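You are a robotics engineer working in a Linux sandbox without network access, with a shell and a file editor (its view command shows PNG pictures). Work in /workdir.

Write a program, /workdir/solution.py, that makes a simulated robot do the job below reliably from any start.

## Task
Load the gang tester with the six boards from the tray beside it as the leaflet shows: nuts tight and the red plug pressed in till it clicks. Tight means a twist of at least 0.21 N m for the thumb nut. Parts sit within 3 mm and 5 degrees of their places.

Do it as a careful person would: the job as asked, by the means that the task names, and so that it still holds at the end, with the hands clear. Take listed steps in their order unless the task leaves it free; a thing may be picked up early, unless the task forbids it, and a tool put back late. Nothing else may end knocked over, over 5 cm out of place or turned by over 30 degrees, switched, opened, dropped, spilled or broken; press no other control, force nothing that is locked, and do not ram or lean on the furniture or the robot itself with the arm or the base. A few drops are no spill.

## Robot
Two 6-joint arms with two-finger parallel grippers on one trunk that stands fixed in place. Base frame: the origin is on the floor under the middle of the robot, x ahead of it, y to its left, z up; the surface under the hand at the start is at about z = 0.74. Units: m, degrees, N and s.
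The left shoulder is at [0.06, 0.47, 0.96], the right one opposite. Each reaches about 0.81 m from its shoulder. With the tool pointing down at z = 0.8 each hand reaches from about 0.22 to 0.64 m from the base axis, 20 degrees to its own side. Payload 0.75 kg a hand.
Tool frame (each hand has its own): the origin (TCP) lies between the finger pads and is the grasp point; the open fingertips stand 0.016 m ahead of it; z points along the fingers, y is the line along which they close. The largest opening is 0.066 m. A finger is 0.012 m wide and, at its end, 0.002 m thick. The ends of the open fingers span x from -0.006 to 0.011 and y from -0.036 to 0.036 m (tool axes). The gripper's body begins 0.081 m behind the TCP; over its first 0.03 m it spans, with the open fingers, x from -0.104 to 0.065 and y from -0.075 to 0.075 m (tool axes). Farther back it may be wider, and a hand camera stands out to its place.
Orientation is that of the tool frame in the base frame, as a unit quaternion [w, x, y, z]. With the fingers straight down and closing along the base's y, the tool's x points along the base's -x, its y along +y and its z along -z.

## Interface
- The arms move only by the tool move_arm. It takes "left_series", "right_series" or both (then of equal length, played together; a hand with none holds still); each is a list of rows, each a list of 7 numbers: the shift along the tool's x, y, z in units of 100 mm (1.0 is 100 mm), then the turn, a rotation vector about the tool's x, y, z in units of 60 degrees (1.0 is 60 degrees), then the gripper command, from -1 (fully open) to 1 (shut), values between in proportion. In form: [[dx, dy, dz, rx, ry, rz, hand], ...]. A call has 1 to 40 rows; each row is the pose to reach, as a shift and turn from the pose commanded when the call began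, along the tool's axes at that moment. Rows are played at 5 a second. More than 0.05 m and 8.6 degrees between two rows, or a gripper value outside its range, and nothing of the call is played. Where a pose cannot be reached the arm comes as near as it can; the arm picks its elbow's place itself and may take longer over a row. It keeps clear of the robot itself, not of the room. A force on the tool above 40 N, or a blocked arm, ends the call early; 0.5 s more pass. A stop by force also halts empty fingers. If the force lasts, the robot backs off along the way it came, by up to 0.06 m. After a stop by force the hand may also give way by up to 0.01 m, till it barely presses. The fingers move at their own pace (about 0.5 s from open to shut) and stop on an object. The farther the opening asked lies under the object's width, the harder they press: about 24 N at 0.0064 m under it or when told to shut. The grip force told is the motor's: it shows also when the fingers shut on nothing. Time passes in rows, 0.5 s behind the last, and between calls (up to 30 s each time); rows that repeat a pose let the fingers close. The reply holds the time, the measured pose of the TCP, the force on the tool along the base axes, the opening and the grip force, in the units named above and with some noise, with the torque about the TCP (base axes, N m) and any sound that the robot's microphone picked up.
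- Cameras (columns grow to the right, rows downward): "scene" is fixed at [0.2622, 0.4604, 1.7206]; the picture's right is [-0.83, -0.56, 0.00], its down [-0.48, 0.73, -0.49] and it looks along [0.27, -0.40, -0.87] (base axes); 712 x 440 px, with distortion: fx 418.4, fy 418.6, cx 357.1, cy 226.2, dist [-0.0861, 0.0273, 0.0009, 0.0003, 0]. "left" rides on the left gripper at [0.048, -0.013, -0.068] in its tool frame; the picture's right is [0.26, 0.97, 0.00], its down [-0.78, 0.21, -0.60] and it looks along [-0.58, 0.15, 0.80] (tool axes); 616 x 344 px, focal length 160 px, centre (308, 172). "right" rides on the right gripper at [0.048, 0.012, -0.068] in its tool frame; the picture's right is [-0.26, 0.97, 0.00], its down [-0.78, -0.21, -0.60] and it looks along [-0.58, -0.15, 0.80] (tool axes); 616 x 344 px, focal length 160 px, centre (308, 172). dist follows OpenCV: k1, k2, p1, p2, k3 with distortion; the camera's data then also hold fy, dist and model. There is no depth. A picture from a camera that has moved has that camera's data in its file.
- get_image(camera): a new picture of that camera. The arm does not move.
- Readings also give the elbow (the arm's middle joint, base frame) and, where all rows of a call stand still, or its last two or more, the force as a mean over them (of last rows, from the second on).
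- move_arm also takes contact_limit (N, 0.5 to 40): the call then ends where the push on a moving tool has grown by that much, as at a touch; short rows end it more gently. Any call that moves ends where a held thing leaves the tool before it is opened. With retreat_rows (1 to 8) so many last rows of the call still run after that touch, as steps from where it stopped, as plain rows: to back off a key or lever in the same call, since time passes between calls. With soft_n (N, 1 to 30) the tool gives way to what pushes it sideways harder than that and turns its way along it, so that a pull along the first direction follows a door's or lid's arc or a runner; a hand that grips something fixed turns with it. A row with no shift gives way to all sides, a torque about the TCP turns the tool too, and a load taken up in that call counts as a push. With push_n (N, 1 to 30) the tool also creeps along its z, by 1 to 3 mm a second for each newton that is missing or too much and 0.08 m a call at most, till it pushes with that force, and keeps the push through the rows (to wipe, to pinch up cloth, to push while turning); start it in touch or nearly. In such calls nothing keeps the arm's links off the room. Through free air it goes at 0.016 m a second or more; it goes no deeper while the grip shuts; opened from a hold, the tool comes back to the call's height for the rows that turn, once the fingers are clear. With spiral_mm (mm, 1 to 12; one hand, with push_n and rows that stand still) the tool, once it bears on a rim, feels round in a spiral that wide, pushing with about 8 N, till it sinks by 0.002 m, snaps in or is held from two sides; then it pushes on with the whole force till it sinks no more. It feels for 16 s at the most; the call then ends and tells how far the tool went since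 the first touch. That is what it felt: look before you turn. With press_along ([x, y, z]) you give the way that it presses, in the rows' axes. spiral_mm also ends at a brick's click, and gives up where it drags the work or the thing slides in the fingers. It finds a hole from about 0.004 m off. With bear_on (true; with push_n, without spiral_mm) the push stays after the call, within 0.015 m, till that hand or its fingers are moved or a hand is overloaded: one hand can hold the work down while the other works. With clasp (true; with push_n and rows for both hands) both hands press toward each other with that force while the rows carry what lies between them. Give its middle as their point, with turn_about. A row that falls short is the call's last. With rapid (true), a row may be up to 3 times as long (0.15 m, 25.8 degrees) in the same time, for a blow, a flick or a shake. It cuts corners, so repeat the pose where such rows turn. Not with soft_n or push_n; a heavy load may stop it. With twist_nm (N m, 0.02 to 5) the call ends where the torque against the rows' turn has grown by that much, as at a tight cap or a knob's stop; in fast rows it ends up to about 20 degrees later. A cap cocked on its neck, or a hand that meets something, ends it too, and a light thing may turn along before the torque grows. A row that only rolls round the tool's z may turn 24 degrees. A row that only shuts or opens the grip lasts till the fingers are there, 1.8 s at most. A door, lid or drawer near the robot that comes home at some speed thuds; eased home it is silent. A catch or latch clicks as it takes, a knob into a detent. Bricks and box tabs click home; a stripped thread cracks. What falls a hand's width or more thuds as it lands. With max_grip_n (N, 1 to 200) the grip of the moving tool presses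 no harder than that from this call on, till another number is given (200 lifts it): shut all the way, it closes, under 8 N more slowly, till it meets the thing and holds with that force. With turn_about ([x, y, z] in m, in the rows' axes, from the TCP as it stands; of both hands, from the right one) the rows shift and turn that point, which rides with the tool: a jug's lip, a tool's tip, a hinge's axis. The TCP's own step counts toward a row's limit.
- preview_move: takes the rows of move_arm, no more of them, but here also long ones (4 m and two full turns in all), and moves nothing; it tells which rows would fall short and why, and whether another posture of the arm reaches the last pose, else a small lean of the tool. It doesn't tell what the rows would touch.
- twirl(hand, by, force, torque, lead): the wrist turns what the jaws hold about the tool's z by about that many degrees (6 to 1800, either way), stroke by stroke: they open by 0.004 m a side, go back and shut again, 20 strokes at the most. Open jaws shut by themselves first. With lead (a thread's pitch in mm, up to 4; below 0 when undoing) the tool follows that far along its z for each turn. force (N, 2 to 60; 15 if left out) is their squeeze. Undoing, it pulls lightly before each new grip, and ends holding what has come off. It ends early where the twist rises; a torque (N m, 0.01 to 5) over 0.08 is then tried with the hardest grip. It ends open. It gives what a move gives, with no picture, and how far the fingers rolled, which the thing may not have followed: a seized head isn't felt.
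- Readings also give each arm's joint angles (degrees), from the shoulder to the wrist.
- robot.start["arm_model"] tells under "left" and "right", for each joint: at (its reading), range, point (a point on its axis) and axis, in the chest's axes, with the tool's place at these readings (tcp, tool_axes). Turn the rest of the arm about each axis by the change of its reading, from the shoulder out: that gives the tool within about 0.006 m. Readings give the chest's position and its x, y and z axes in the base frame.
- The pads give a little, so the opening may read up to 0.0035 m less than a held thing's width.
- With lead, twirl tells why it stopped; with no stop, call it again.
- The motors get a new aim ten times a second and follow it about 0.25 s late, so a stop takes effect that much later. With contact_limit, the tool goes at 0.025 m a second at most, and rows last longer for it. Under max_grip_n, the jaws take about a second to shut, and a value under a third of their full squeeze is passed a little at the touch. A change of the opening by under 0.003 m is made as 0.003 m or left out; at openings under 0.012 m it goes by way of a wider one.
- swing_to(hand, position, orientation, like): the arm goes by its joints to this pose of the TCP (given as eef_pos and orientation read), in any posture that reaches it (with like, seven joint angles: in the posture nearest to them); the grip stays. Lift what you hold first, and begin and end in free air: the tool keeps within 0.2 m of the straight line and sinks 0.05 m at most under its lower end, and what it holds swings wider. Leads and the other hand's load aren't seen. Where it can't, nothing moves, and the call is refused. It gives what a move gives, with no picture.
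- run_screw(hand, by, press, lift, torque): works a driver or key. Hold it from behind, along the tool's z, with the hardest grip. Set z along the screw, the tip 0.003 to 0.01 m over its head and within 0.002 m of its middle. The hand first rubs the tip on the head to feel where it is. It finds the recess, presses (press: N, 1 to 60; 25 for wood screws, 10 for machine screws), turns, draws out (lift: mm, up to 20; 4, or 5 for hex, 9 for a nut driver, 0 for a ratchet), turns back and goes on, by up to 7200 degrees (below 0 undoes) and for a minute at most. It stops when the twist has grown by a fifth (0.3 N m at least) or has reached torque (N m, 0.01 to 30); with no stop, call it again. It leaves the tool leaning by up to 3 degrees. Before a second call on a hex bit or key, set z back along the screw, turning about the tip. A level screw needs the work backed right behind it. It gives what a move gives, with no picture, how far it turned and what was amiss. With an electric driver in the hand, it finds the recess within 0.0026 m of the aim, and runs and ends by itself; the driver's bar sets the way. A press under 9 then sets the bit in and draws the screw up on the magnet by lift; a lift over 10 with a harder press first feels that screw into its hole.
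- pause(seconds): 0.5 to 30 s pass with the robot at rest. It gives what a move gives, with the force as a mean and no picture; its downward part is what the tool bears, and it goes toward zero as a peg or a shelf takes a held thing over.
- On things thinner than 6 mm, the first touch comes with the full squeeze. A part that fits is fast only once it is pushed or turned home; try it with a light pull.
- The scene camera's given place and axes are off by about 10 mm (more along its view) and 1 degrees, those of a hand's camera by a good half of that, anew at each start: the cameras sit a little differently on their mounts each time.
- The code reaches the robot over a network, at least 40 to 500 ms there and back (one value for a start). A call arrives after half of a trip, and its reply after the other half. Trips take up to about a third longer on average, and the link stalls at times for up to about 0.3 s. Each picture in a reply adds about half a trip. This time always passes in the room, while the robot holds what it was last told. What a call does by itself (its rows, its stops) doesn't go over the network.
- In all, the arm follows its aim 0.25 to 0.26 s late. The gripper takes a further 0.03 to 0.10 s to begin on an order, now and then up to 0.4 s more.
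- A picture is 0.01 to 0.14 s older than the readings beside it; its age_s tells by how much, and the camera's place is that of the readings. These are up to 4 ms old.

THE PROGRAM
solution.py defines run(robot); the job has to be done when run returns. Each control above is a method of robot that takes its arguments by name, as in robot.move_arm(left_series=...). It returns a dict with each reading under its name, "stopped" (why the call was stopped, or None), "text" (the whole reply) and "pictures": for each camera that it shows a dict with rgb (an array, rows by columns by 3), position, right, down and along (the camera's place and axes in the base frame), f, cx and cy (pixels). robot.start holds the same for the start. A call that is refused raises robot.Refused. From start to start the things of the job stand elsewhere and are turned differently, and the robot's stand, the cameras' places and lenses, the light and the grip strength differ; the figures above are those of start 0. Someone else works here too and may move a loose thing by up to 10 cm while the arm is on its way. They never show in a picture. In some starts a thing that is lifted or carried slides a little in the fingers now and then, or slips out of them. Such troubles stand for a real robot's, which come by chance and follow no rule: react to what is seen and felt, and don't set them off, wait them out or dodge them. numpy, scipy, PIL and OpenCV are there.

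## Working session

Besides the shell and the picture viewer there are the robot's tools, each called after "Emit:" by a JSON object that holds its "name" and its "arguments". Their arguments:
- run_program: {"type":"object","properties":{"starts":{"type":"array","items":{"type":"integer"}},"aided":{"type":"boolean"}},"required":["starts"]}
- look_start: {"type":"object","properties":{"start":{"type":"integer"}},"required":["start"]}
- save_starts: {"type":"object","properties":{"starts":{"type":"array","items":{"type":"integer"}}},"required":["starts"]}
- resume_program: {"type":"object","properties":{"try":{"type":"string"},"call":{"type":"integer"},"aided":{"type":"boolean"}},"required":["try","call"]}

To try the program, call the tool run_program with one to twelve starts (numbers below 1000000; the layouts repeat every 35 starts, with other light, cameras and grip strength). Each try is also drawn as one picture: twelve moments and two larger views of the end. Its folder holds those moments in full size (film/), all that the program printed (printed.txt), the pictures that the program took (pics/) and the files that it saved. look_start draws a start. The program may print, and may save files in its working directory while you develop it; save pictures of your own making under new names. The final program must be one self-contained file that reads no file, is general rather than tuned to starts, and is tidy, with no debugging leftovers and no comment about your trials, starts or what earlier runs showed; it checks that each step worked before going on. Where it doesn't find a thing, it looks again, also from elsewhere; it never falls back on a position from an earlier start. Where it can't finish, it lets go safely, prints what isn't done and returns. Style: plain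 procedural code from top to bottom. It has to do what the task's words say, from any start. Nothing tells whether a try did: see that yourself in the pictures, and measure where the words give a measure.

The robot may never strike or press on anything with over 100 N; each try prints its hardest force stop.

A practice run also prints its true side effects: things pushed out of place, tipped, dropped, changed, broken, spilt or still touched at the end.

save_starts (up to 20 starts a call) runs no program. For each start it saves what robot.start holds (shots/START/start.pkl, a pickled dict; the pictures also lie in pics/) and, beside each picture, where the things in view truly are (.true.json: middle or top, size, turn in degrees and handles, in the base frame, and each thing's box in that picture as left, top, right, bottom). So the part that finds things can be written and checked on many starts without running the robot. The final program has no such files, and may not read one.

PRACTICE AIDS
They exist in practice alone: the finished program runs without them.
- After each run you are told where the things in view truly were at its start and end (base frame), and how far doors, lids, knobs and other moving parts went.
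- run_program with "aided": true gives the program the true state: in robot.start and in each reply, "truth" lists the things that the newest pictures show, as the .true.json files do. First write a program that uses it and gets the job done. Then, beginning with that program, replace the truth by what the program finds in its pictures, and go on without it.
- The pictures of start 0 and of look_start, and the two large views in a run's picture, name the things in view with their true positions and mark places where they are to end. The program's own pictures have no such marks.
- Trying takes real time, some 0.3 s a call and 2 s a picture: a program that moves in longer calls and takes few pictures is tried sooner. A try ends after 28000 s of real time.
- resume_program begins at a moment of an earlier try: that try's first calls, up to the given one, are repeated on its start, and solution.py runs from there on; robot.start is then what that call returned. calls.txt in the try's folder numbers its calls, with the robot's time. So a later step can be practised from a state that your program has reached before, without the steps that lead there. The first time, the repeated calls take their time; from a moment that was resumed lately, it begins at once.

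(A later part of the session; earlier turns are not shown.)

```bash
cd /workdir; cat src/p6* src/p7*
```

```text
# ---------------------------------------------------------------- moving an arm

LOWEST, HIGHEST = np.array([-100, -60, 20, -120, 12, -171]), np.array([100, 71, 165, 120, 122, 171])

STIFFNESS = np.array([4.6, 4.6, 13.6, 1.5, 2.7, 1.5])


class Trouble(Exception):
    """A step that didn't work."""


def lag(side, q, sense, push=0):
    """How far the joints trail their command: by gravity, by friction against the way they last moved, by a push down."""
    upper, fore, hand, twist, tilt = levers(side, q)
    sag = [0, 0.891 * upper + 0.963 * fore + 0.118 * hand - 0.3, 0.159 + 0.254 * fore + 0.046 * hand, 0.374 * twist, 0.206 * tilt, 0]
    outer = FOREARM * fore + HAND * hand
    give = np.array([0, UPPER * upper + outer, outer, HAND * twist, HAND * tilt, 0]) / STIFFNESS
    return sag - push * give - sense * [0.05, 0.288 + 0.41 * upper + 0.27 * fore, 0.33, 0.13, 0.155, 0.146]


def note(arm, reply):
    turn = Rotation.from_quat(np.roll(reply[arm.name + '_orientation'], -1))
    arm.q = inverse(arm.side, frame(reply[arm.name + '_eef_pos'], turn.as_matrix()))
    arm.gap, arm.force = reply[arm.name + '_finger_gap'], np.array(reply[arm.name + '_ft_force'])
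    arm.heard += str(reply.get('heard') or '')


def anchor(arm):
    """Command the arm to just where it is, so that it presses on nothing and its command is known."""
    arm.goal, arm.sense = arm.q, np.zeros(6)
    q = arm.q - lag(arm.side, arm.q, arm.sense)
    arm.aim = forward(arm.side, q)
    turn = np.roll(Rotation.from_matrix(arm.aim[:3, :3]).as_quat(), 1)
    with suppress(arm.robot.Refused):
        note(arm, arm.robot.swing_to(hand=arm.name, position=arm.aim[:3, 3].tolist(), orientation=turn.tolist(),
                                     like=np.insert(q, 2, 0).tolist()))


def send(arm, aims, **options):
    """Have the arm take these poses. A stop or a refusal is a trouble."""
    for start in range(0, len(aims), 40):
        some = aims[start:start + 40]
        rows = [[*(between(arm.aim, aim) / [0.1, 0.1, 0.1, 60, 60, 60]).tolist(), arm.grip] for aim in some]
        try:
            reply = arm.robot.move_arm(**{arm.name + '_series': rows}, **options)
        except arm.robot.Refused as refusal:
            anchor(arm)
            raise Trouble(refusal)
        note(arm, reply)
        arm.aim = some[-1]
        if reply['stopped'] or 'out of reach' in reply['text']:
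            anchor(arm)
        if reply['stopped']:
            raise Trouble(reply['stopped'])


def play(arm, path, step=0.035, touching=False, push=0, **options):
    """Lead the joints along a path with their lag made up for, in rows of about the given length.

    Where the hand is touching, its command stays as it is, and it may push down with so many newtons.
    """
    aims, aim = [arm.aim], arm.aim
    for q, load in zip(path, np.broadcast_to(push, len(path))):
        arm.sense = np.where(np.abs(q - arm.goal) > [0.03, 0.06, 0.1, 0.15, 0.15, 0.15], np.sign(q - arm.goal), arm.sense)
        for p in np.linspace(arm.goal, q, int(np.abs(q - arm.goal).max() / max(0.2, 12 * step)) + 2):
            before, aim = aim, forward(arm.side, p - lag(arm.side, p, arm.sense, load))
            d = between(aims[-1], aim)
            if before is not aims[-1] and (np.linalg.norm(d[:3]) > step or np.linalg.norm(d[3:]) > min(8, 300 * step)):
                aims.append(before)
        arm.goal = q
    send(arm, aims[1:] + [aim, aim], **options)
    if not touching:
        arm.goal = arm.q


def within_reach(arm, T, elbow=LOWEST[2] + 2):
    """The joints for a pose; where that would stretch the elbow too far, the hand leans outward."""
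    for _ in range(50):
        q = joints(arm, T)
        if q[2] > elbow:
            break
        outward = T[:3, 3] - apply(arm.base, shoulder(arm.side))
        T = frame(T[:3, 3], Rotation.from_rotvec(0.006 * unit(np.cross(T[:3, 2], outward))).as_matrix() @ T[:3, :3])
    return q


def straight(arm, A, B, elbow=LOWEST[2] + 2):
    d = between(A, B)
    count = int(max(np.linalg.norm(d[:3]) / 0.015, np.linalg.norm(d[3:]) / 8)) + 1
    return [within_reach(arm, A @ nudge(d * (k + 1) / count), elbow) for k in range(count)]


def upward(arm, q, height):
    """The way straight up from a posture, without stretching the arm much farther."""
    A = locate(arm, q)
    return [q] + straight(arm, A, raised(A, height), np.clip(q[2] - 1, LOWEST[2] + 2, 40))


def slide(arm, T, step=0.012, touching=False):
    play(arm, straight(arm, locate(arm, arm.goal), T), step, touching)


def ease(arm):
    """Take any push off the hand."""
    arm.goal, arm.sense = arm.q, np.zeros(6)
    play(arm, [arm.q])


def set_fingers(arm, gap):
    """Open to a gap, or shut with 0, while the arm holds still."""
    arm.grip = float(np.clip(1 - gap / 0.033, -1, 1))
    send(arm, [arm.aim] * 2)


def hand_bodies(arm, T):
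    return [(PALM, T)] + fingers(T, arm.gap) + ([(BODY[arm.load.kind], T @ arm.held)] if arm.load else [])


def obstacles(things, without=None):
    return FIXED + placed(things, without)


def travel(arm, things, q):
    """Go to a posture: up, across and down, no higher than it takes to clear everything."""
    anchor(arm)
    start, end, scene = locate(arm)[2, 3], locate(arm, q)[2, 3], obstacles(things)
    best = Record(room=-1)
    for height in np.arange(max(start, end), 0.32, 0.02).tolist() or [end]:
        rise, fall = upward(arm, arm.q, height - start), upward(arm, q, height - end)[::-1]
        room = 0.02
        for p in np.linspace(rise[-1], fall[0], int(np.abs((rise[-1] - fall[0]) * [1, 1, 1, 0.3, 0.3, 0.2]).max() / 1.2) + 3):
            room = clearance(hand_bodies(arm, locate(arm, p)), scene, room) if room > best.room else room
        if room > best.room:
            best = Record(room=room, path=rise + fall)
        if room > 0.0199:
            break
    if best.room < 0.003:
        raise Trouble('no free way for the arm')
    play(arm, best.path)


# ---------------------------------------------------------------- choosing a grip

# For each kind: the ways to grip it (place along it, turn, width), their height, how low the fingertips go,
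# how far above its seat it first meets something, and how high it may seem to stand when it is in.
GRASP = dict(board=Record(ways=[(0, 0, 0.056), (-0.004, 0, 0.056), (-0.009, 0, 0.056)], z=0.0008, low=-0.003, entry=0.004, play=0.0019),
             head=Record(ways=[(-0.008, 0, 0.0438), (-0.014, 0, 0.0438), (0, 0, 0.0438), (0, 90, 0.05)], z=0.012, low=0.003, entry=0.010, play=0.0019),
             bar=Record(ways=[(0, 0, 0.024), (0.025, 0, 0.024), (-0.025, 0, 0.024)], z=0.007, low=0.002, entry=0.025, play=0.0022),
             nut=Record(ways=[(0, 0, 0.0276)], z=0.0095, low=0.002, entry=0.0075, play=0.0037),
             plug=Record(ways=[(0, 0, 0.0212), (0, 90, 0.0304)], z=0.024, low=0.014, entry=0.005, play=0.0022))
TIP, SPARE, HOVER = np.array([[-0.004, 0, 0.016], [0.010, 0, 0.016]]), 0.012, 0.009


def grip_pose(kind, x, yaw, pitch, roll):
    """The hand's pose in a thing's frame, its fingers passing through the grip's place down to the lowest level allowed."""
    spec = GRASP[kind]
    T = tool_pose([x, 0, spec.z], yaw, pitch, roll) @ frame([-0.003, 0, 0])
    return T @ frame([0, 0, (spec.low - apply(T, TIP)[:, 2].min()) / T[2, 2]])


def opening(width):
    return min(width + SPARE, 0.066)


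def alike(kind, T):
    """The poses in which a thing looks as it does at T."""
    return [T @ frame(R=rz(a)) for a in range(0, 360, max(LOOKS[kind][0], 20))]


def stance(arm, T, height):
    """A cost for working at a pose and above it, by the joints' nearness to their limits; infinite if out of reach."""
    q = np.array([joints(arm, raised(T, h)) for h in (0, height)])
    if (q < LOWEST).any() or (q > HIGHEST).any() or q[:, 2].min() < 29:
        return np.inf
    return max(0, 44 - q[:, 2].min()) ** 2 / 30 + max(0, q[:, 1].max() - 66) + max(0, np.abs(q[:, 5]).max() - 160) / 10


def crowding(width, T, scene):
    """A cost for how near the open hand comes to other things on its way down to a pose."""
    room = 0.008
    for h in (0, 0.015, 0.035):
        S = raised(T, h)
        room = clearance(fingers(S, opening(width)), scene, room) if room > 0 else room
        room = clearance([(PALM, S)], scene, room + 0.004) - 0.004 if room > 0 else room
    return np.inf if room < 0.0005 else (0.008 - room) * 250


def best_source(arm, things, G, width, sources):
    """The cost, the thing and its pose, for the source that is easiest to take with a given grip."""
    best = (np.inf, None, None)
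    for cost, thing, S in sorted(((stance(arm, S @ G, 0.02), t, S) for t, S in sources), key=lambda start: start[0]):
        if cost < best[0] - 0.4:
            best = min(best, (cost + crowding(width, S @ G, obstacles(things, thing)), thing, S), key=lambda start: start[0])
    return best


def choose_grip(arms, things, kind, sources, targets):
    """The best way for one arm to take one of the sources, each a thing and its pose, to one of the targets."""
    ends, best = [], Record(cost=np.inf)
    for arm, (rank, (x, yaw, width)), pitch, roll in product(arms, enumerate(GRASP[kind].ways), range(-57, 58, 3), (0, 180)):
        G = grip_pose(kind, x, yaw, pitch, roll)
        sight = np.degrees(np.arccos(unit(apply(G, arm.eye[:3, 3]) - [x, 0, 0])[2]))
        cost, way = abs(pitch) / 20 + max(0, sight - 25) / 15 + rank / 3, Record(arm=arm, G=G, width=width, start=(0,))
        ends += [(cost + stance(arm, D @ G, GRASP[kind].entry + HOVER), way, D) for D in targets]
    for cost, way, D in sorted(ends, key=lambda end: end[0]):
        if cost + way.start[0] < best.cost - 0.4:
            cost += crowding(way.width, D @ way.G, obstacles(things))
        if cost + way.start[0] < best.cost - 0.4:
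            way.start = way.start if way.start[1:] else best_source(way.arm, things, way.G, way.width, sources)
            if cost + way.start[0] < best.cost:
                best = Record(cost=cost + way.start[0], thing=way.start[1], source=way.start[2], target=D, **vars(way))
    return best


def free_spots(things, kind):
    """Poses on the table in front of the tester, where both arms can take a thing with any grip."""
    spots = [frame([x, y, ON_TABLE[kind]], rz(yaw)) for x, y in product((-0.21, -0.25), (0.03, 0.11, -0.05)) for yaw in range(0, 360, 30)]
    return [T for T in spots if clearance([(BODY[kind], T)], [(TESTER, np.eye(4))] + placed(things), 0.021) > 0.02]


def plan(arms, things, kind, targets):
    """The next carry for a seat: straight there, or else to a spot from which a better grip can be had."""
    choice = [thing for thing in loose(things, kind) if astray(thing, things)] or loose(things, kind)
    sources = [(thing, T) for thing in choice for T in alike(kind, resting(thing.pose))]
    direct = choose_grip(arms, things, kind, sources, targets)
    if direct.cost < 4.5:
        return direct
    onward = choose_grip(arms, things, kind, [(None, T) for T in free_spots(things, kind)], targets)
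    if direct.cost <= onward.cost + 1:
        return direct
    relay = choose_grip(arms, things, kind, sources, alike(kind, onward.source))
    return relay if relay.cost < np.inf else direct


def seats():
    """Where everything belongs, in the order of the leaflet; what is hard to reach comes first in each step."""
    columns = (0, COLUMN, -COLUMN)
    nests = [frame([0, y, 0], rz(a)) for y, a in product(columns, (0, 180))]
    return ([('board', nest @ frame([0.066, 0, 0.0555])) for nest in nests]
            + [('head', nest @ frame([0.033, 0, 0.0577])) for nest in nests]
            + [('bar', frame([0, y, 0.0764])) for y in columns] + [('nut', frame([0, y, 0.0955])) for y in columns]
            + [('plug', frame([-0.0598, -0.1488, 0.046]))])
```

```bash
cd /workdir; cat src/p8.py
```

```text
# ---------------------------------------------------------------- looking about

# Where a hand looks from (base frame, for the right hand): x, y, z, yaw, pitch, roll.
LOOKOUTS = [(0.47, -0.12, 1.0, 20, 35, 170), (0.36, 0.0, 0.92, 25, 28, 170), (0.50, -0.08, 0.93, 30, 10, 0),
            (0.56, -0.33, 0.97, 5, 35, 185), (0.44, -0.36, 0.98, 5, 25, 185)]
REST = (0.36, -0.40, 1.0, 0, 15, 190)


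def connect(robot, name, side):
    arm = Record(robot=robot, name=name, side=side, grip=-1.0, load=None, held=None, heard='',
                 base=None, error=np.zeros(len(ERROR)), doubt=np.diag(ERROR ** 2),
                 seen_at=np.zeros(6), balance=np.ones(3, np.float32))
    note(arm, robot.start)
    anchor(arm)
    return arm


def posture(arm, x, y, z, yaw, pitch, roll):
    return inverse(arm.side, tool_pose([x, arm.side * y, z], arm.side * yaw, pitch, arm.side * roll))


def parked(arm):
    return np.abs(arm.q - posture(arm, *REST)).max() < 5


def park(arm, things):
    if not parked(arm):
        travel(arm, things, posture(arm, *REST))


def look(arm, things):
    view = snap(arm)
    load = [(BODY[arm.load.kind], locate(arm) @ arm.held)] if arm.load else []
    view.placed = learn(arm, view, placed(things) + load)
    view.hand = fingers(locate(arm), arm.gap)
    return view


def update_all(things, view):
    for kind in LOOKS:
        update(things, view, kind)


def calibrate(arm):
    """Look the table over, and learn from that where the camera sits on the hand and how the arm errs. Gives the pictures."""
    views = []
    for lookout in LOOKOUTS:
        play(arm, [posture(arm, *lookout)])
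        views.append(snap(arm))
    play(arm, [posture(arm, *REST)])
    arm.eye = max((find_fingers(view) for view in views), key=lambda f: f[0])[1]
    if not find_tester(arm, views) or not any([learn(arm, view) for view in views]):
        raise Trouble('the tester is not in sight')
    for view in views:
        T = locate(arm, view.q)
        view.pose, view.hand = T @ arm.eye, fingers(T, view.gap)
    return views


def lost(things, kind):
    return sum(t.kind == kind for t in things) < sum(wanted == kind for wanted, _ in seats())


def scan(arm, things, kind):
    """Look at what lies about, and hunt for a thing of a kind if one is missing."""
    view = look(arm, things)
    update_all(things, view)
    if lost(things, kind):
        hunt(things, view, kind)
    return view


def survey(arms, things, kind):
    """Look from one place after another, never quite the same, till no thing of a kind is missing and a loose one shows."""
    arms = sorted(arms, key=parked)
    for (arm, other), lookout in product((arms, arms[::-1]), LOOKOUTS):
        with suppress(Trouble):
            park(other, things)
            arm.grip = -1.0
            travel(arm, things, posture(arm, *lookout + np.random.uniform([-0.03, -0.03, 0, -10, 0, 0], [0.02, 0.03, 0.02, 10, 5, 0])))
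            view = scan(arm, things, kind)
            if not lost(things, kind) and any(thing.view is view for thing in loose(things, kind)):
                return


# ---------------------------------------------------------------- taking up and setting down

PRESS, CATCH = 6, 0.005


def fit_load(arm, view, scene):
    """Fit the load to a picture: as it was held, unless its having slid in the fingers fits clearly better."""
    body, T = BODY[arm.load.kind], locate(arm)
    slips = [T @ frame([0.002 * x, 0, 0.002 * z], ry(5 * a)) @ arm.held for x, z, a in product(range(-6, 7), range(-6, 7), range(-3, 4))]
    starts = [T @ arm.held, slips[search(view, body, T @ arm.held, scene, slips).argmax()]]
    pinched = np.abs(arm.held[1, :3])
    sigma = np.r_[0.004 - 0.0033 * pinched, 0.7 + 5.3 * pinched]
    kept = fit(view, body, starts[0], scene, np.minimum(sigma, [0.0007] * 3 + [0.7] * 3), (3, 2, 2))
    slid = max((fit(view, body, S, scene, sigma, (3, 2, 2)) for S in starts), key=lambda f: f.share)
    return kept if slid.share < kept.share + 20 / (kept.count + 100) - 0.04 else slid


def check_load(arm, things):
    """Measure how the load sits in the fingers, and give its pose."""
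    view = look(arm, things)
    found = fit_load(arm, view, FIXED + view.hand + placed(things))
    if found.share > 0.55 and found.count > 40:
        arm.held = inv(locate(arm)) @ found.pose
    return locate(arm) @ arm.held


def sighted(thing, view, expected):
    """The thing's pose as this picture shows it, turned as expected."""
    if thing.view is not view:
        thing.merit = 0
        raise Trouble(f'a {thing.kind} is not where it was')
    seen = min(alike(thing.kind, resting(thing.pose)), key=lambda T: np.abs(between(expected, T)[3:]).max())
    seen = frame(seen[:3, 3], expected[:3, :3]) if thing.kind == 'nut' else seen
    if apart(seen, expected) > 0.015 or np.abs(between(expected, seen)[3:]).max() > 10:
        raise Trouble(f'a {thing.kind} has moved')
    return seen


def pick(arm, things, grip):
    thing = grip.thing
    arm.grip = 1 - opening(grip.width) / 0.033
    travel(arm, things, within_reach(arm, raised(grip.source @ grip.G, 0.04)))
    thing.merit = 1
    view = look(arm, things)
    update_all(things, view)
    source = sighted(thing, view, grip.source)
    if crowding(grip.width - 0.003, raised(source @ grip.G, 0.002), obstacles(things, thing)) == np.inf:
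        raise Trouble(f'no room to take a {thing.kind}')
    slide(arm, raised(source @ grip.G, 0.015))
    view = look(arm, things)
    update(things, view, thing.kind)
    source = sighted(thing, view, source)
    goal = raised(source @ grip.G, -0.0025 * (thing.kind == 'board'))
    slide(arm, goal, 0.006)
    miss = (goal - locate(arm))[:3, 3]
    if np.linalg.norm(miss * [1, 1, 0.7]) > 0.0035:
        slide(arm, frame(miss / 2) @ goal, 0.006)
    if (locate(arm) - goal)[2, 3] > 0.0055:
        raise Trouble(f'the fingers do not get down beside a {thing.kind}')
    set_fingers(arm, 0)
    if not -0.005 < arm.gap - grip.width < 0.002:
        raise Trouble(f'the fingers missed a {thing.kind}')
    held = inv(locate(arm)) @ source
    arm.load, thing.state = thing, 'held'
    arm.held = frame(held[:3, 3] * [1, 0, 1], inv(grip.G)[:3, :3])
    play(arm, upward(arm, arm.q, 0.03), 0.012)
    check_load(arm, things)


def standing_off(kind, P, target):
    """How far the highest corner of a thing stands above its place."""
    corners = BODY[kind].corners * [1, 1, 0]
    return (apply(P, corners) - apply(target, corners))[:, 2].max()


def seated(kind, P, target, extra=0):
    return (standing_off(kind, P, target) < GRASP[kind].play + extra and apart(P, target) < 0.002 + extra
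            and np.abs(between(target, P)[3:]).max() < 11)


def settle(arm, things, target):
    """Press the load lightly onto its place, steer it by the pictures and work it about till it drops in."""
    kind, shift = arm.load.kind, np.zeros(2)
    entry = height = GRASP[kind].entry
    for turn in range(7):
        depth = max(0, height - 0.002)
        ring = circle(*shift, min(0.001 + 0.0004 * turn, 0.003 if height else 0.0015), 8) if turn else []
        goals = [target @ frame([x, y, depth]) @ inv(arm.held) for x, y in [shift] + ring + [shift]]
        down = straight(arm, locate(arm, arm.goal), goals[0])
        play(arm, down + [within_reach(arm, T) for T in goals[1:]], 0.004, True, [0] * len(down) + [PRESS] * len(goals[1:]))
        P = check_load(arm, things)
        if seated(kind, P, target):
            return True
        off = between(target, P)
        if off[2] > entry + 0.008:
            raise Trouble(f'something is in the way of a {kind}')
        shift, height = np.clip(shift - 0.6 * off[:2], -0.005, 0.005), off[2] if off[2] > entry - 0.003 else 0
    return False


def press_home(arm):
    """Push the load straight down, harder and harder, till it clicks."""
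    q = joints(arm, raised(locate(arm), -0.002))
    for push in range(9, 36, 3):
        if arm.force[2] < 32 and not clicked(arm):
            play(arm, [q], 0.004, True, push)
    return clicked(arm)


def clicked(arm):
    return 'snap' in arm.heard or 'click' in arm.heard


def approach(arm, things, target):
    """Bring the load to just above its place."""
    height = GRASP[arm.load.kind].entry + HOVER
    travel(arm, things, within_reach(arm, raised(target @ inv(arm.held), height + 0.02), 30))
    check_load(arm, things)
    slide(arm, raised(target @ inv(arm.held), height))
    check_load(arm, things)


def inspect(view, thing, things, target):
    """Fit a thing where it was let go. Where the picture agrees as well with its standing over the target, that holds."""
    body, scene = BODY[thing.kind], FIXED + view.hand + placed(things, thing)
    free = fit(view, body, thing.pose, scene, [0.01] * 3 + [5] * 3)
    over = fit(view, body, target, scene, [0.001, 0.001, 0.005, 2, 2, 3])
    return over if over.share > free.share - 0.04 else free


def release(arm, things, target):
    """Let go, back off, and see where the thing has come to lie. If it doesn't show, it counts as missing."""
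    thing = arm.load
    thing.pose, thing.state, thing.merit, arm.load = locate(arm) @ arm.held, 'loose', 1, None
    ease(arm)
    set_fingers(arm, opening(arm.gap))
    play(arm, upward(arm, arm.q, 0.03), 0.012)
    found = inspect(look(arm, things), thing, things, target)
    thing.pose = found.pose
    if found.share < 0.55:
        thing.merit = 0
        raise Trouble(f'a {thing.kind} does not show where it was let go')


def set_down(arm, things, target):
    approach(arm, things, target)
    slide(arm, raised(target @ inv(arm.held), -0.003), 0.006, True)
    release(arm, things, target)


def fit_in(arm, things, target):
    """Seat the load and let it go. The plug first rests on its catch and is then pressed home."""
    kind, arm.heard = arm.load.kind, ''
    rest = raised(target, CATCH * (kind == 'plug'))
    for _ in range(3):
        approach(arm, things, rest)
        T = raised(target @ inv(arm.held), 0.005)
        if crowding(arm.gap - 0.003, T, obstacles(things)) == np.inf or joints(arm, T)[2] < 25:
            raise Trouble(f'a {kind} has slid too far in the fingers')
        if settle(arm, things, rest) and (kind != 'plug' or press_home(arm)):
            return release(arm, things, target)
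    raise Trouble(f'a {kind} does not go in')
```

```bash
cd /workdir; cat src/p8n.py src/p9.py; cat dev/hook.py; cat dev/core.py; cat dev/sub.py dev/show.py dev/sum.sh dev/sl.sh dev/ex13.py dev/ex14.py
```

```text
# ---------------------------------------------------------------- turning a nut

TURNING, LEAD, TWIST = raised(grip_pose('nut', 0, 0, 42, 0), 0.0015), 0.00125, 0.3


def stroke(arm, centre):
    """The headings, clockwise, over which the hand can turn a nut."""
    outward = centre - apply(arm.base, shoulder(arm.side))
    headings = np.degrees(np.arctan2(outward[1], outward[0])) + np.arange(60, -61, -2)
    return [a for a in headings if joints(arm, frame(centre, rz(a)) @ TURNING)[2] > 41]


def facing(arm):
    return heading(locate(arm) @ inv(TURNING))


def swing(arm, centre, last, **options):
    """Turn the hand about the upright through a point, on to a heading."""
    first = facing(arm)
    headings = np.linspace(first, last, int(abs(last - first) / 7.5) + 2)
    play(arm, [joints(arm, frame(centre, rz(a)) @ TURNING) for a in headings], touching=True, **options)


def turn_nut(arm, nut, first, last):
    """Grip a nut, turn it, let go and go back. Tells whether its twist ended the stroke."""
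    width, centre, stalled = GRASP['nut'].ways[0][2], nut.pose[:3, 3], False
    set_fingers(arm, 0)
    if abs(arm.gap - width) > 0.003:
        raise Trouble('the fingers missed a nut')
    try:
        swing(arm, centre, last, push=3 * (centre[2] > BAR_TOP + 0.006), twist_nm=TWIST)
    except Trouble as trouble:
        stalled = 'torque' in str(trouble)
        if not stalled:
            raise
    nut.pose = frame([*centre[:2], max(BAR_TOP, centre[2] - LEAD * (first - facing(arm)) / 360)])
    set_fingers(arm, opening(width))
    anchor(arm)
    swing(arm, nut.pose[:3, 3], first)
    return stalled


def gauge(arm, things, nut):
    """Measure how high a nut stands on its stud."""
    view = look(arm, things)
    scene = FIXED + view.hand + placed(things, nut)
    found = max((fit(view, BODY['nut'], raised(nut.pose, h), scene, [0.0005, 0.0005, 0.004, 0.1, 0.1, 0.1]) for h in (-0.003, 0, 0.003)),
                key=lambda f: f.share)
    if found.share > 0.47:
        nut.pose = frame([*nut.pose[:2, 3], found.pose[2, 3]])


def tighten(arm, things, nut):
    """Run a nut down stroke by stroke. Tells whether it is tight: down on the bar, its twist has ended three strokes."""
    headings, stalled, stalls = stroke(arm, nut.pose[:3, 3]), False, 0
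    start, arm.grip = frame(nut.pose[:3, 3], rz(headings[0])) @ TURNING, 1 - opening(GRASP['nut'].ways[0][2]) / 0.033
    travel(arm, things, within_reach(arm, raised(start, 0.025)))
    look(arm, things)
    slide(arm, start)
    for count in range(40):
        if stalled or count % 6 == 0:
            gauge(arm, things, nut)
        stalls += stalled and nut.pose[2, 3] < BAR_TOP + 0.0012
        if stalls == 3:
            break
        stalled = turn_nut(arm, nut, headings[0], headings[-1])
    play(arm, upward(arm, arm.q, 0.03), 0.012)
    return stalls == 3


# ---------------------------------------------------------------- the job

def clear_off(arm, things, kind):
    """Open the hand, lift it clear, and see what lies under it."""
    if arm.load:
        arm.load.merit, arm.load = 0, None
    things[:] = [t for t in things if t.merit > 0]
    set_fingers(arm, opening(arm.gap) if arm.gap > 0.012 else 0.066)
    play(arm, upward(arm, arm.q, max(0.01, 0.15 - locate(arm)[2, 3])))
    scan(arm, things, kind)


def put_aside(arm, things, kind):
    """Lay the load on a free spot of the table."""
    G = inv(arm.held)
    play(arm, upward(arm, arm.q, 0.02), 0.012)
    spots = sorted(free_spots(things, kind), key=lambda T: stance(arm, T @ G, 0.03) + crowding(arm.gap, T @ G, obstacles(things)))
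    if not spots:
        raise Trouble(f'no free spot for a {kind}')
    set_down(arm, things, spots[0])


def recover(arm, things, kind):
    """Get the hand empty and clear after a step that didn't work."""
    for attempt in range(4):
        try:
            holding = arm.load and arm.gap > 0.012 and attempt < 2
            return put_aside(arm, things, kind) if holding else clear_off(arm, things, kind)
        except Trouble as trouble:
            print(trouble)


def carry(arms, things, kind, grip, seat):
    arm = grip.arm
    try:
        park(arms[arm is arms[0]], things)
        pick(arm, things, grip)
        (fit_in if apart(grip.target, seat) < 0.01 else set_down)(arm, things, grip.target)
    except Trouble as trouble:
        print(trouble)
        recover(arm, things, kind)


def occupant(arms, things, kind, targets):
    """The loose thing that has been seen to sit in a seat, if there is one. The plug must have clicked."""
    for thing, target in product(loose(things, kind), targets):
        plugged = any(map(clicked, arms)) and apart(thing.pose, target) < 0.008
        if plugged if kind == 'plug' else seated(kind, thing.pose, target, 0.0006):
            thing.state, thing.pose = 'set', target
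            return thing
    return None


def install(arms, things, kind, seat):
    """Fill one seat. Gives the thing that sits there."""
    targets = alike(kind, seat)
    for _ in range(12):
        grip = plan(arms, things, kind, targets)
        if grip.cost < np.inf:
            carry(arms, things, kind, grip, seat)
        if grip.cost == np.inf or lost(things, kind):
            survey(arms, things, kind)
        thing = occupant(arms, things, kind, targets)
        if thing:
            return thing
    raise Trouble(f'no {kind} could be seated')


def fasten(arms, things, nut):
    """Tighten a nut with the arm that has the longer stroke there."""
    other, arm = sorted(arms, key=lambda a: len(stroke(a, nut.pose[:3, 3])))
    for _ in range(3):
        try:
            park(other, things)
            if tighten(arm, things, nut):
                return
        except Trouble as trouble:
            print(trouble)
            recover(arm, things, 'nut')
    raise Trouble('a nut does not get tight')


def prepare(robot):
    left, right = arms = [connect(robot, 'left', -1), connect(robot, 'right', 1)]
    play(left, [posture(left, *REST)])
    views = calibrate(right) + calibrate(left)
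    leaflet = max(map(find_leaflet, views[::len(LOOKOUTS)]), key=lambda f: f.share)
    things = [fixture('leaflet', leaflet.pose), fixture('stand', nudge(right.error[18:24]) @ right.base)]
    for view in views:
        update_all(things, view)
    for kind in LOOKS:
        if lost(things, kind):
            survey(arms, things, kind)
    return arms, things


def run(robot):
    arms, things, steps = [], [], seats()
    try:
        arms, things = prepare(robot)
        while steps:
            kind, seat = steps[0]
            thing = install(arms, things, kind, seat)
            if kind == 'nut':
                fasten(arms, things, thing)
            steps.pop(0)
    except (Trouble, robot.Refused) as trouble:
        print(trouble)
    for arm in arms:
        with suppress(Trouble, robot.Refused):
            if arm.load:
                recover(arm, things, arm.load.kind)
            arm.grip = -1.0
            park(arm, things)
    for kind, seat in steps:
        print(f'not done: the {kind} at x = {seat[0, 3]:.3f}, y = {seat[1, 3]:.3f} of the tester')
    if not steps:
        print('done: boards, heads and bars seated, nuts tight, plug clicked in')


# ---- dev hooks
import pickle,time,copy,json,os,traceback
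np.set_printoptions(linewidth=220,suppress=True,precision=1)
LOGF=open('log.txt','w'); NV=[0]; MM=np.array([1e3,1e3,1e3,1,1,1]); NOW=[0]; TRUTH=[None]; NC=[0]; TARGET=[np.eye(4)]
def log(*a): print('%6.1f'%NOW[0],*a,file=LOGF,flush=True)
def six(T,A=np.eye(4)):
    return np.r_[(T[:3,3]-A[:3,3])*1e3,Rotation.from_matrix(T[:3,:3]@A[:3,:3].T).as_rotvec(degrees=True)]
def wrap(name):
    def deco(f):
        if name in globals():
            g=globals()[name]; globals()[name]=lambda *a,**k: f(g,*a,**k)
    return deco
class Spy:
    def __init__(s,r): s.r=r; s.start=r.start; s.Refused=r.Refused
    def __getattr__(s,n):
        f=getattr(s.r,n)
        def call(**k):
            NC[0]+=1
            try: out=f(**k)
            except s.Refused as e: log('REFUSED',n,e); raise
            NOW[0]=out.get('t',NOW[0])
            if n=='move_arm': MOVE[0]=out
            if out.get('truth'): TRUTH[0]=out['truth']
            txt=' '.join(l for l in out.get('text','').split('\n') if not l.startswith(('left_','right_','chest','t:')))
            if any('sound' in k or 'hear' in k for k in out): log('KEYS',[(k,out[k]) for k in out if 'sound' in k or 'hear' in k])
            if out.get('stopped') or any(w in out.get('text','') for w in('sound','click','thud','crack','short','heard')) or n not in('move_arm','get_image','swing_to'): log('TEXT',n,'|',txt[:400])
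            return out
        return call
NAMES=dict(board='board',head='head',bar='bar',nut='nut',plug='plug')
def true_of(kind,P):
    tr=TRUTH[0]
    if not tr: return ''
    tr=tr['things'] if isinstance(tr,dict) else tr
    c=[(np.array(t['centre'])-[.5585,-.0298,.74],t) for t in tr if NAMES[kind] in t['name']]
    if not c: return ''
    p,t=min(c,key=lambda c:np.linalg.norm(c[0]-P[:3,3]))
    return 'TRUE %s y%d t%d'%((p*1e3).round(1),t['yaw'],t['tilt']) if np.linalg.norm(p-P[:3,3])<.04 else 'TRUE far'
@wrap('slide')
def _(g,arm,T,*a,**k):
    A=locate(arm); g(arm,T,*a,**k); log('  slide',arm.name[0],'by',six(T,A)[:3],'err',six(locate(arm),T),'F',arm.force)
@wrap('travel')
def _(g,arm,things,q,*a,**k):
    t0=time.process_time(); g(arm,things,q,*a,**k); T=locate(arm,q); log('  travel',arm.name[0],(T[:3,3]*1e3).round(),'err',six(locate(arm),T),'q',arm.q.round(),'cpu %.1f'%(time.process_time()-t0))
@wrap('set_fingers')
def _(g,arm,gap,**k):
    A=locate(arm); g(arm,gap,**k); log('  fingers %.0f ->%.1f'%(gap*1e3,arm.gap*1e3),'moved',six(locate(arm),A)[:3],'F',arm.force)
@wrap('look')
def _(g,arm,things):
    A=locate(arm); v=g(arm,things); NV[0]+=1; arm.innov=six(locate(arm),A); arm.placed=v.placed
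    if not arm.load: log('  look',NV[0],'call',NC[0],v.placed,arm.innov[:3])
    os.makedirs('views',exist_ok=True)
    pickle.dump(dict(rgb=np.clip(v.rgb,0,255).astype(np.uint8),pose=v.pose,T=locate(arm),gap=float(arm.gap),held=arm.held,load=arm.load and arm.load.kind,name=arm.name,q=arm.q,truth=TRUTH[0],
                     things=[(t.kind,t.state,t.pose) for t in things if t.state!='held']),open('views/%d.pkl'%NV[0],'wb'))
    return v
@wrap('check_load')
def _(g,arm,things):
    H=arm.held; P=g(arm,things); f=FOUND[0]
    log('  load v%d'%NV[0],'+' if arm.placed else '-','%.2f/%d'%(f.share,f.count),'slip',(between(H,arm.held)*MM)[[0,2,4]],'off',six(P,TARGET[0]),'up %.1f'%(1e3*standing_off(arm.load.kind,P,TARGET[0])),'Fz %.0f'%arm.force[2],true_of(arm.load.kind,P)); return P
@wrap('release')
def _(g,arm,things,*a):
    t=arm.load
    try: return g(arm,things,*a)
    finally: f=FOUND[0]; log('RELEASED',t.kind,'%.2f/%d'%(f.share,f.count),six(t.pose,a[0]),'up %.1f'%(1e3*standing_off(t.kind,t.pose,a[0])),true_of(t.kind,t.pose))
FOUND=[None]
for _n in('fit_load','inspect'):
    @wrap(_n)
    def _(g,*a): FOUND[0]=g(*a); return FOUND[0]
@wrap('hunt')
def _(g,things,view,kind):
    n=len(things); t0=time.process_time(); g(things,view,kind)
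    log('HUNT v%d'%NV[0],kind,[(six(t.pose).round().tolist(),'tilt %.0f'%np.degrees(np.arccos(t.pose[2,2])),true_of(kind,t.pose)) for t in things[n:]],'cpu %.1f'%(time.process_time()-t0))
@wrap('survey')
def _(g,*a): log('SURVEY',a[2]); g(*a)
@wrap('update_all')
def _(g,things,view):
    old={id(t):t.pose for t in things}; keep=list(things); t0=time.process_time(); g(things,view)
    log('  update',''.join('%s%d '%(k,len(loose(things,k))) for k in LOOKS),'new',[(t.kind,six(t.pose)[[0,1,2,5]].round().tolist()) for t in things if id(t) not in old and t.kind!='tray' and NV[0]],'gone',[t.kind for t in keep if t.merit==0],'cpu %.1f'%(time.process_time()-t0))
def desc(o):
    if o.cost==np.inf: return None
    z=o.G[:3,2]; return '%s c%.1f p%.0f %s from %s to %s'%(o.arm.name[0],o.cost,np.degrees(np.arctan2(z[0],-z[2])),'flip' if o.G[1,1]<0 else '',six(o.source)[[0,1,2,5]].round(),six(o.target)[[0,1,2,5]].round())
@wrap('plan')
def _(g,arms,things,kind,*a):
    t0=time.process_time(); o=g(arms,things,kind,*a); log('PLAN',kind,desc(o),'call',NC[0],'cpu %.1f'%(time.process_time()-t0))
    if o.cost<np.inf: TARGET[0]=o.target
    return o
@wrap('recover')
def _(g,*a,**k):
    log('TROUBLE',traceback.format_exc().strip().split('\n')[-1]); return g(*a,**k)
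def save_state(arms,things,tag):
    ts=[Record(**{**vars(t),'view':None}) for t in things]
    pickle.dump(([{**{k:v for k,v in vars(a).items() if k!='robot'},'load':next((c for c,t in zip(ts,things) if t is a.load),None)} for a in arms],ts,NC[0]),open('state_%s.pkl'%tag,'wb')); log('STATE',tag,'call',NC[0],'cpu %.0f real %.0f'%(time.process_time(),time.time()-T0))
def load_state(robot,path):
    A,things,NC[0]=pickle.load(open(path,'rb')); return [Record(robot=robot,**{'heard':'',**a}) for a in A],things
T0=time.time()
job=run
SEAT=[0]
@wrap('install')
def _(g,arms,things,kind,seat):
    k=[i for i,(a,b) in enumerate(seats()) if np.allclose(b,seat)][0]
    if k==0: log([(t.kind,six(t.pose)[[0,1,2,5]].round().tolist()) for t in things])
    save_state(arms,things,k); return g(arms,things,kind,seat)
@wrap('gauge')
def _(g,arm,things,nut):
    z=nut.pose[2,3]; r=g(arm,things,nut); log('  gauge %.1f -> %.1f'%(z*1e3,nut.pose[2,3]*1e3),r,true_of('nut',nut.pose)); return r
@wrap('swing')
def _(g,arm,centre,last,**k):
    first=facing(arm); st=''
    try: g(arm,centre,last,**k)
    except Trouble as t: st='STALL'; raise
    finally:
        if k: log('  swing %.0f>%.0f at %.0f %s gap %.1f Tz %.2f'%(first,last,facing(arm),st or 'free',arm.gap*1e3,MOVE[0][arm.name+'_torque'][2]),'F',arm.force,'err',six(locate(arm),frame(centre,rz(facing(arm)))@TURNING)[:3])
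MOVE=[None]
@wrap('tighten')
def _(g,arm,things,nut):
    r=g(arm,things,nut); log('RESULT tighten',arm.name,r,'%.1f'%(nut.pose[2,3]*1e3)); return r
@wrap('press_home')
def _(g,arm):
    r=g(arm); log('RESULT press',r,arm.heard,'F',arm.force); return r
def main(robot): job(robot)
def find_state(robot,pattern):
    import glob
    c=[]
    for f in glob.glob('/workdir/runs/%s/state_*.pkl'%pattern):
        A,things,n=pickle.load(open(f,'rb'))
        c.append((sum(np.abs(forward(a['side'],a['q'])[:3,3]-robot.start[a['name']+'_eef_pos']).sum() for a in A),f))
    log('RESUME',min(c)); return min(c)[1]
def resume(pattern):
    global main
    def main(robot):
        global prepare,seats
        path=find_state(robot,pattern); arms,things=load_state(robot,path); first=int(path.split('_')[-1][:-4]); NOW[0]=robot.start['t']
        if not any(t.kind=='leaflet' for t in things): things.append(fixture('leaflet',pickle.load(open('/workdir/dev/leaflets.pkl','rb'))[path.split('/')[-2]]))
        prepare=lambda robot:(arms,things)
        ALL=seats; calls=[0]
        def some():
            calls[0]+=1; return ALL()[first:] if calls[0]==1 else ALL()
        seats=some; job(robot)
def run(robot):
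    robot=Spy(robot)
    try: main(robot)
    except Exception: log(traceback.format_exc()); print(traceback.format_exc()[-400:])
class Stop(BaseException): pass
LIMIT=[1e9]
_call=Spy.__getattr__
def _ga(s,n):
    if NOW[0]>LIMIT[0]: log('LIMIT'); raise Stop
    return _call(s,n)
Spy.__getattr__=_ga
_run=run
def run(robot):
    try: _run(robot)
    except Stop: pass
import sys,pickle,json,glob,os,time
sys.path.insert(0,'/workdir/dev')
from zoom import *
for _f in sorted(glob.glob('/workdir/src/p*.py')): exec(compile(open(_f).read(),_f,'exec'))
np.set_printoptions(linewidth=200,suppress=True,precision=2)
def draw(view,items,s=2,crop=None,gamma=.7):
    im=cv2.resize(np.clip(view.rgb,0,255).astype(np.uint8)[...,::-1],None,fx=s,fy=s,interpolation=cv2.INTER_CUBIC); im=(255*(im/255.)**gamma).astype(np.uint8)
    for uv,c in items:
        for u in uv: cv2.circle(im,tuple(np.round((u+.5)*s*8-4).astype(int).tolist()),7,c,-1,cv2.LINE_AA,3)
    if crop: im=im[int(crop[1]*s):int(crop[3]*s),int(crop[0]*s):int(crop[2]*s)]
    return im
def picpose(p): return frame(p['position'],Rotation.from_matrix(np.array([p['right'],p['down'],p['along']]).T).as_matrix())
def read_pose(r,h): return frame(r[h+'_eef_pos'],Rotation.from_quat(np.roll(r[h+'_orientation'],-1)).as_matrix())
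def mkview(rgb,pose): return Record(rgb=rgb.astype(np.float32),pose=pose,f=159.5,centre=np.array([307.5,171.5]),slopes={})
SIDE={'left':-1,'right':1}
def ortho(view,T,z,x0,x1,y0,y1,res=.0005,gamma=.6,tick=.02):
    xs=np.arange(x1,x0,-res); ys=np.arange(y1,y0,-res); X,Y=np.meshgrid(xs,ys,indexing='ij')
    uv=pixel(view,apply(inv(view.pose)@T,np.c_[X.ravel(),Y.ravel(),np.full(X.size,z)])).reshape(*X.shape,2).astype(np.float32)
    im=cv2.remap(view.rgb,uv[...,0],uv[...,1],cv2.INTER_CUBIC); im=(255*(np.clip(im,0,255)/255)**gamma).astype(np.uint8)[...,::-1].copy()
    for x in np.arange(np.ceil(x0/tick),x1/tick)*tick:
        u=int((x1-x)/res); cv2.line(im,(0,u),(8,u),(0,0,255)); cv2.putText(im,'%d'%round(x*1e3),(10,u+4),0,.35,(0,0,255))
    for y in np.arange(np.ceil(y0/tick),y1/tick)*tick:
        u=int((y1-y)/res); cv2.line(im,(u,0),(u,8),(0,0,255)); cv2.putText(im,'%d'%round(y*1e3),(u-10,20),0,.35,(0,0,255))
    return im
def truths(n):
    th=json.load(open(f'shots/{n}/pics/000_scene.true.json'))['things']; return th
def lv(run,k):
    d=pickle.load(open(glob.glob(f'/workdir/runs/{run}*/views/{k}.pkl')[0],'rb')); v=mkview(d['rgb'],d['pose']); v.d=Record(**d); return v
def sub(f,a,b):
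    f='/workdir/src/%s.py'%f if f[0]=='p' and len(f)<4 else f
    s=open(f).read(); assert s.count(a)==1,(f,a,s.count(a)); open(f,'w').write(s.replace(a,b))
from core import *
def show(run,k,s=1.5,crop=None):
    v=lv(run,k); d=v.d; hand=fingers(d.T,d.gap); ts=[(BODY[t[0]],t[2]) for t in d.things]
    load=[(BODY[d.load],d.T@d.held)] if d.load else []
    items=[(outline(v,TESTER,np.eye(4),hand+ts+load+[(TABLE,np.eye(4))]).uv,(0,255,0))]
    for b in load: items.append((outline(v,*b,FIXED+hand+ts).uv,(0,0,255)))
    for t,b in zip(d.things,ts):
        if t[1]=='loose' or t[0]=='tray': items.append((outline(v,*b,FIXED+hand+[o for o in ts if o is not b]).uv,(255,0,255)))
    im=draw(v,items,s,crop); cv2.putText(im,'%s v%d'%(run[4:],k),(5,15),0,.5,(0,0,255),1); return im
def sheet(ims,cols):
    while len(ims)%cols: ims.append(ims[0]*0)
    cv2.imwrite('/workdir/v/n.png',np.vstack([np.hstack(ims[i:i+cols]) for i in range(0,len(ims),cols)]))
if __name__=='__main__':
    s=float(sys.argv[1]); cols=int(sys.argv[2]); ims=[]
    for a in sys.argv[3:]:
        if '_' in a: run=a
        else: ims.append(show(run,int(a),s))
    sheet(ims,cols)
#!/bin/sh
for d in /workdir/runs/$1*; do basename $d; grep -E "RELEASED|HUNT|SURVEY|DROP|TROUBLE|FAILED|REFUSED|Error|RESULT" $d/log.txt | sed -e 's/  */ /g' -e 's/\[ /[/g' -e 's/\. / /g' -e 's/RELEASED //' -e 's/<run_path>.Trouble: //' -e 's/TRUE //' | cut -c1-${2:-110}; grep STATE $d/log.txt | tail -1; done
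#!/bin/sh
# compact log view: sl.sh run from to
sed -n "$2,$3p" /workdir/runs/$1*/log.txt | sed -e 's/  */ /g' -e 's/\[ /[/g' -e 's/ \]/]/g' -e 's/\. / /g' -e 's/\.\]/]/g' | cut -c1-${4:-170}
resume('026*')
def yawlog(arm,things,tag):
    M=MOVE[0]; out=arm.robot.get_image(camera=arm.name); tr=TRUTH[0]; tr=tr['things'] if isinstance(tr,dict) else tr
    n=[t for t in tr if 'nut' in t['name']]
    log('Y',tag,[(t['yaw'],t['centre'][2]) for t in n],'hand %.1f'%facing(arm),'Tz %.2f'%M[arm.name+'_torque'][2],'F',np.array(M[arm.name+'_ft_force']),'gap %.1f'%(arm.gap*1e3))
def raw(arm,things,centre,by,tag,step=7.5,**k):
    first=facing(arm); hs=np.linspace(first,first-by,int(by/step)+2)
    global anchor; keep=anchor; anchor=lambda a:None; st=False
    try: play(arm,[joints(arm,frame(centre,rz(a))@TURNING) for a in hs],touching=True,step=.035 if step>7 else step/300,**k)
    except Trouble: st=True
    anchor=keep
    yawlog(arm,things,tag+(' stall' if st else ' free'))
    if st:
        anchor(arm); yawlog(arm,things,'  anchored')
    set_fingers(arm,.04); yawlog(arm,things,'  open'); anchor(arm); swing(arm,centre,first)
    return st
def main(robot):
    arms,things=load_state(robot,'/workdir/runs/026_start16/state_15.pkl'); things.append(fixture('leaflet',pickle.load(open('/workdir/dev/leaflets.pkl','rb'))['026_start16']))
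    keep=min(loose(things,'nut'),key=lambda t:apart(t.pose,frame([.059,-.352,0])))
    kind,seat=seats()[15]; grip=choose_grip(arms,things,kind,[(keep,T) for T in alike(kind,level(keep.pose))],alike(kind,seat)); TARGET[0]=grip.target
    carry(arms,things,kind,grip,seat); nut=occupant(arms,things,kind,alike(kind,seat)); arm=arms[1]
    headings=stroke(arm,nut.pose[:3,3]); start, arm.grip = frame(nut.pose[:3, 3], rz(headings[0])) @ TURNING, 1 - .04 / 0.033
    travel(arm, things, within_reach(arm, raised(start, 0.025))); look(arm, things); slide(arm, start)
    for k in range(19):
        if k%6==0: gauge(arm,things,nut)
        turn_nut(arm,nut,headings[0],headings[-1]); yawlog(arm,things,'k%d'%k)
    gauge(arm,things,nut); save_state(arms,things,'k19'); c=np.array([0,0,BAR_TOP])
    for k in range(10):
        set_fingers(arm,0)
        if raw(arm,things,c,100,'run',twist_nm=.3): break
    for k in range(3): set_fingers(arm,0); yawlog(arm,things,'  shut'); raw(arm,things,c,100,'again',twist_nm=.3)
    for k in range(2): set_fingers(arm,0); yawlog(arm,things,'  shut'); raw(arm,things,c,30,'slow',2,twist_nm=.3)
    for by in (4,8,12,16,25,40): set_fingers(arm,0); yawlog(arm,things,'  shut'); raw(arm,things,c,by,'plain %d'%by)
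    for k in range(2): set_fingers(arm,0); yawlog(arm,things,'  shut'); raw(arm,things,c,100,'again',twist_nm=.3)
```

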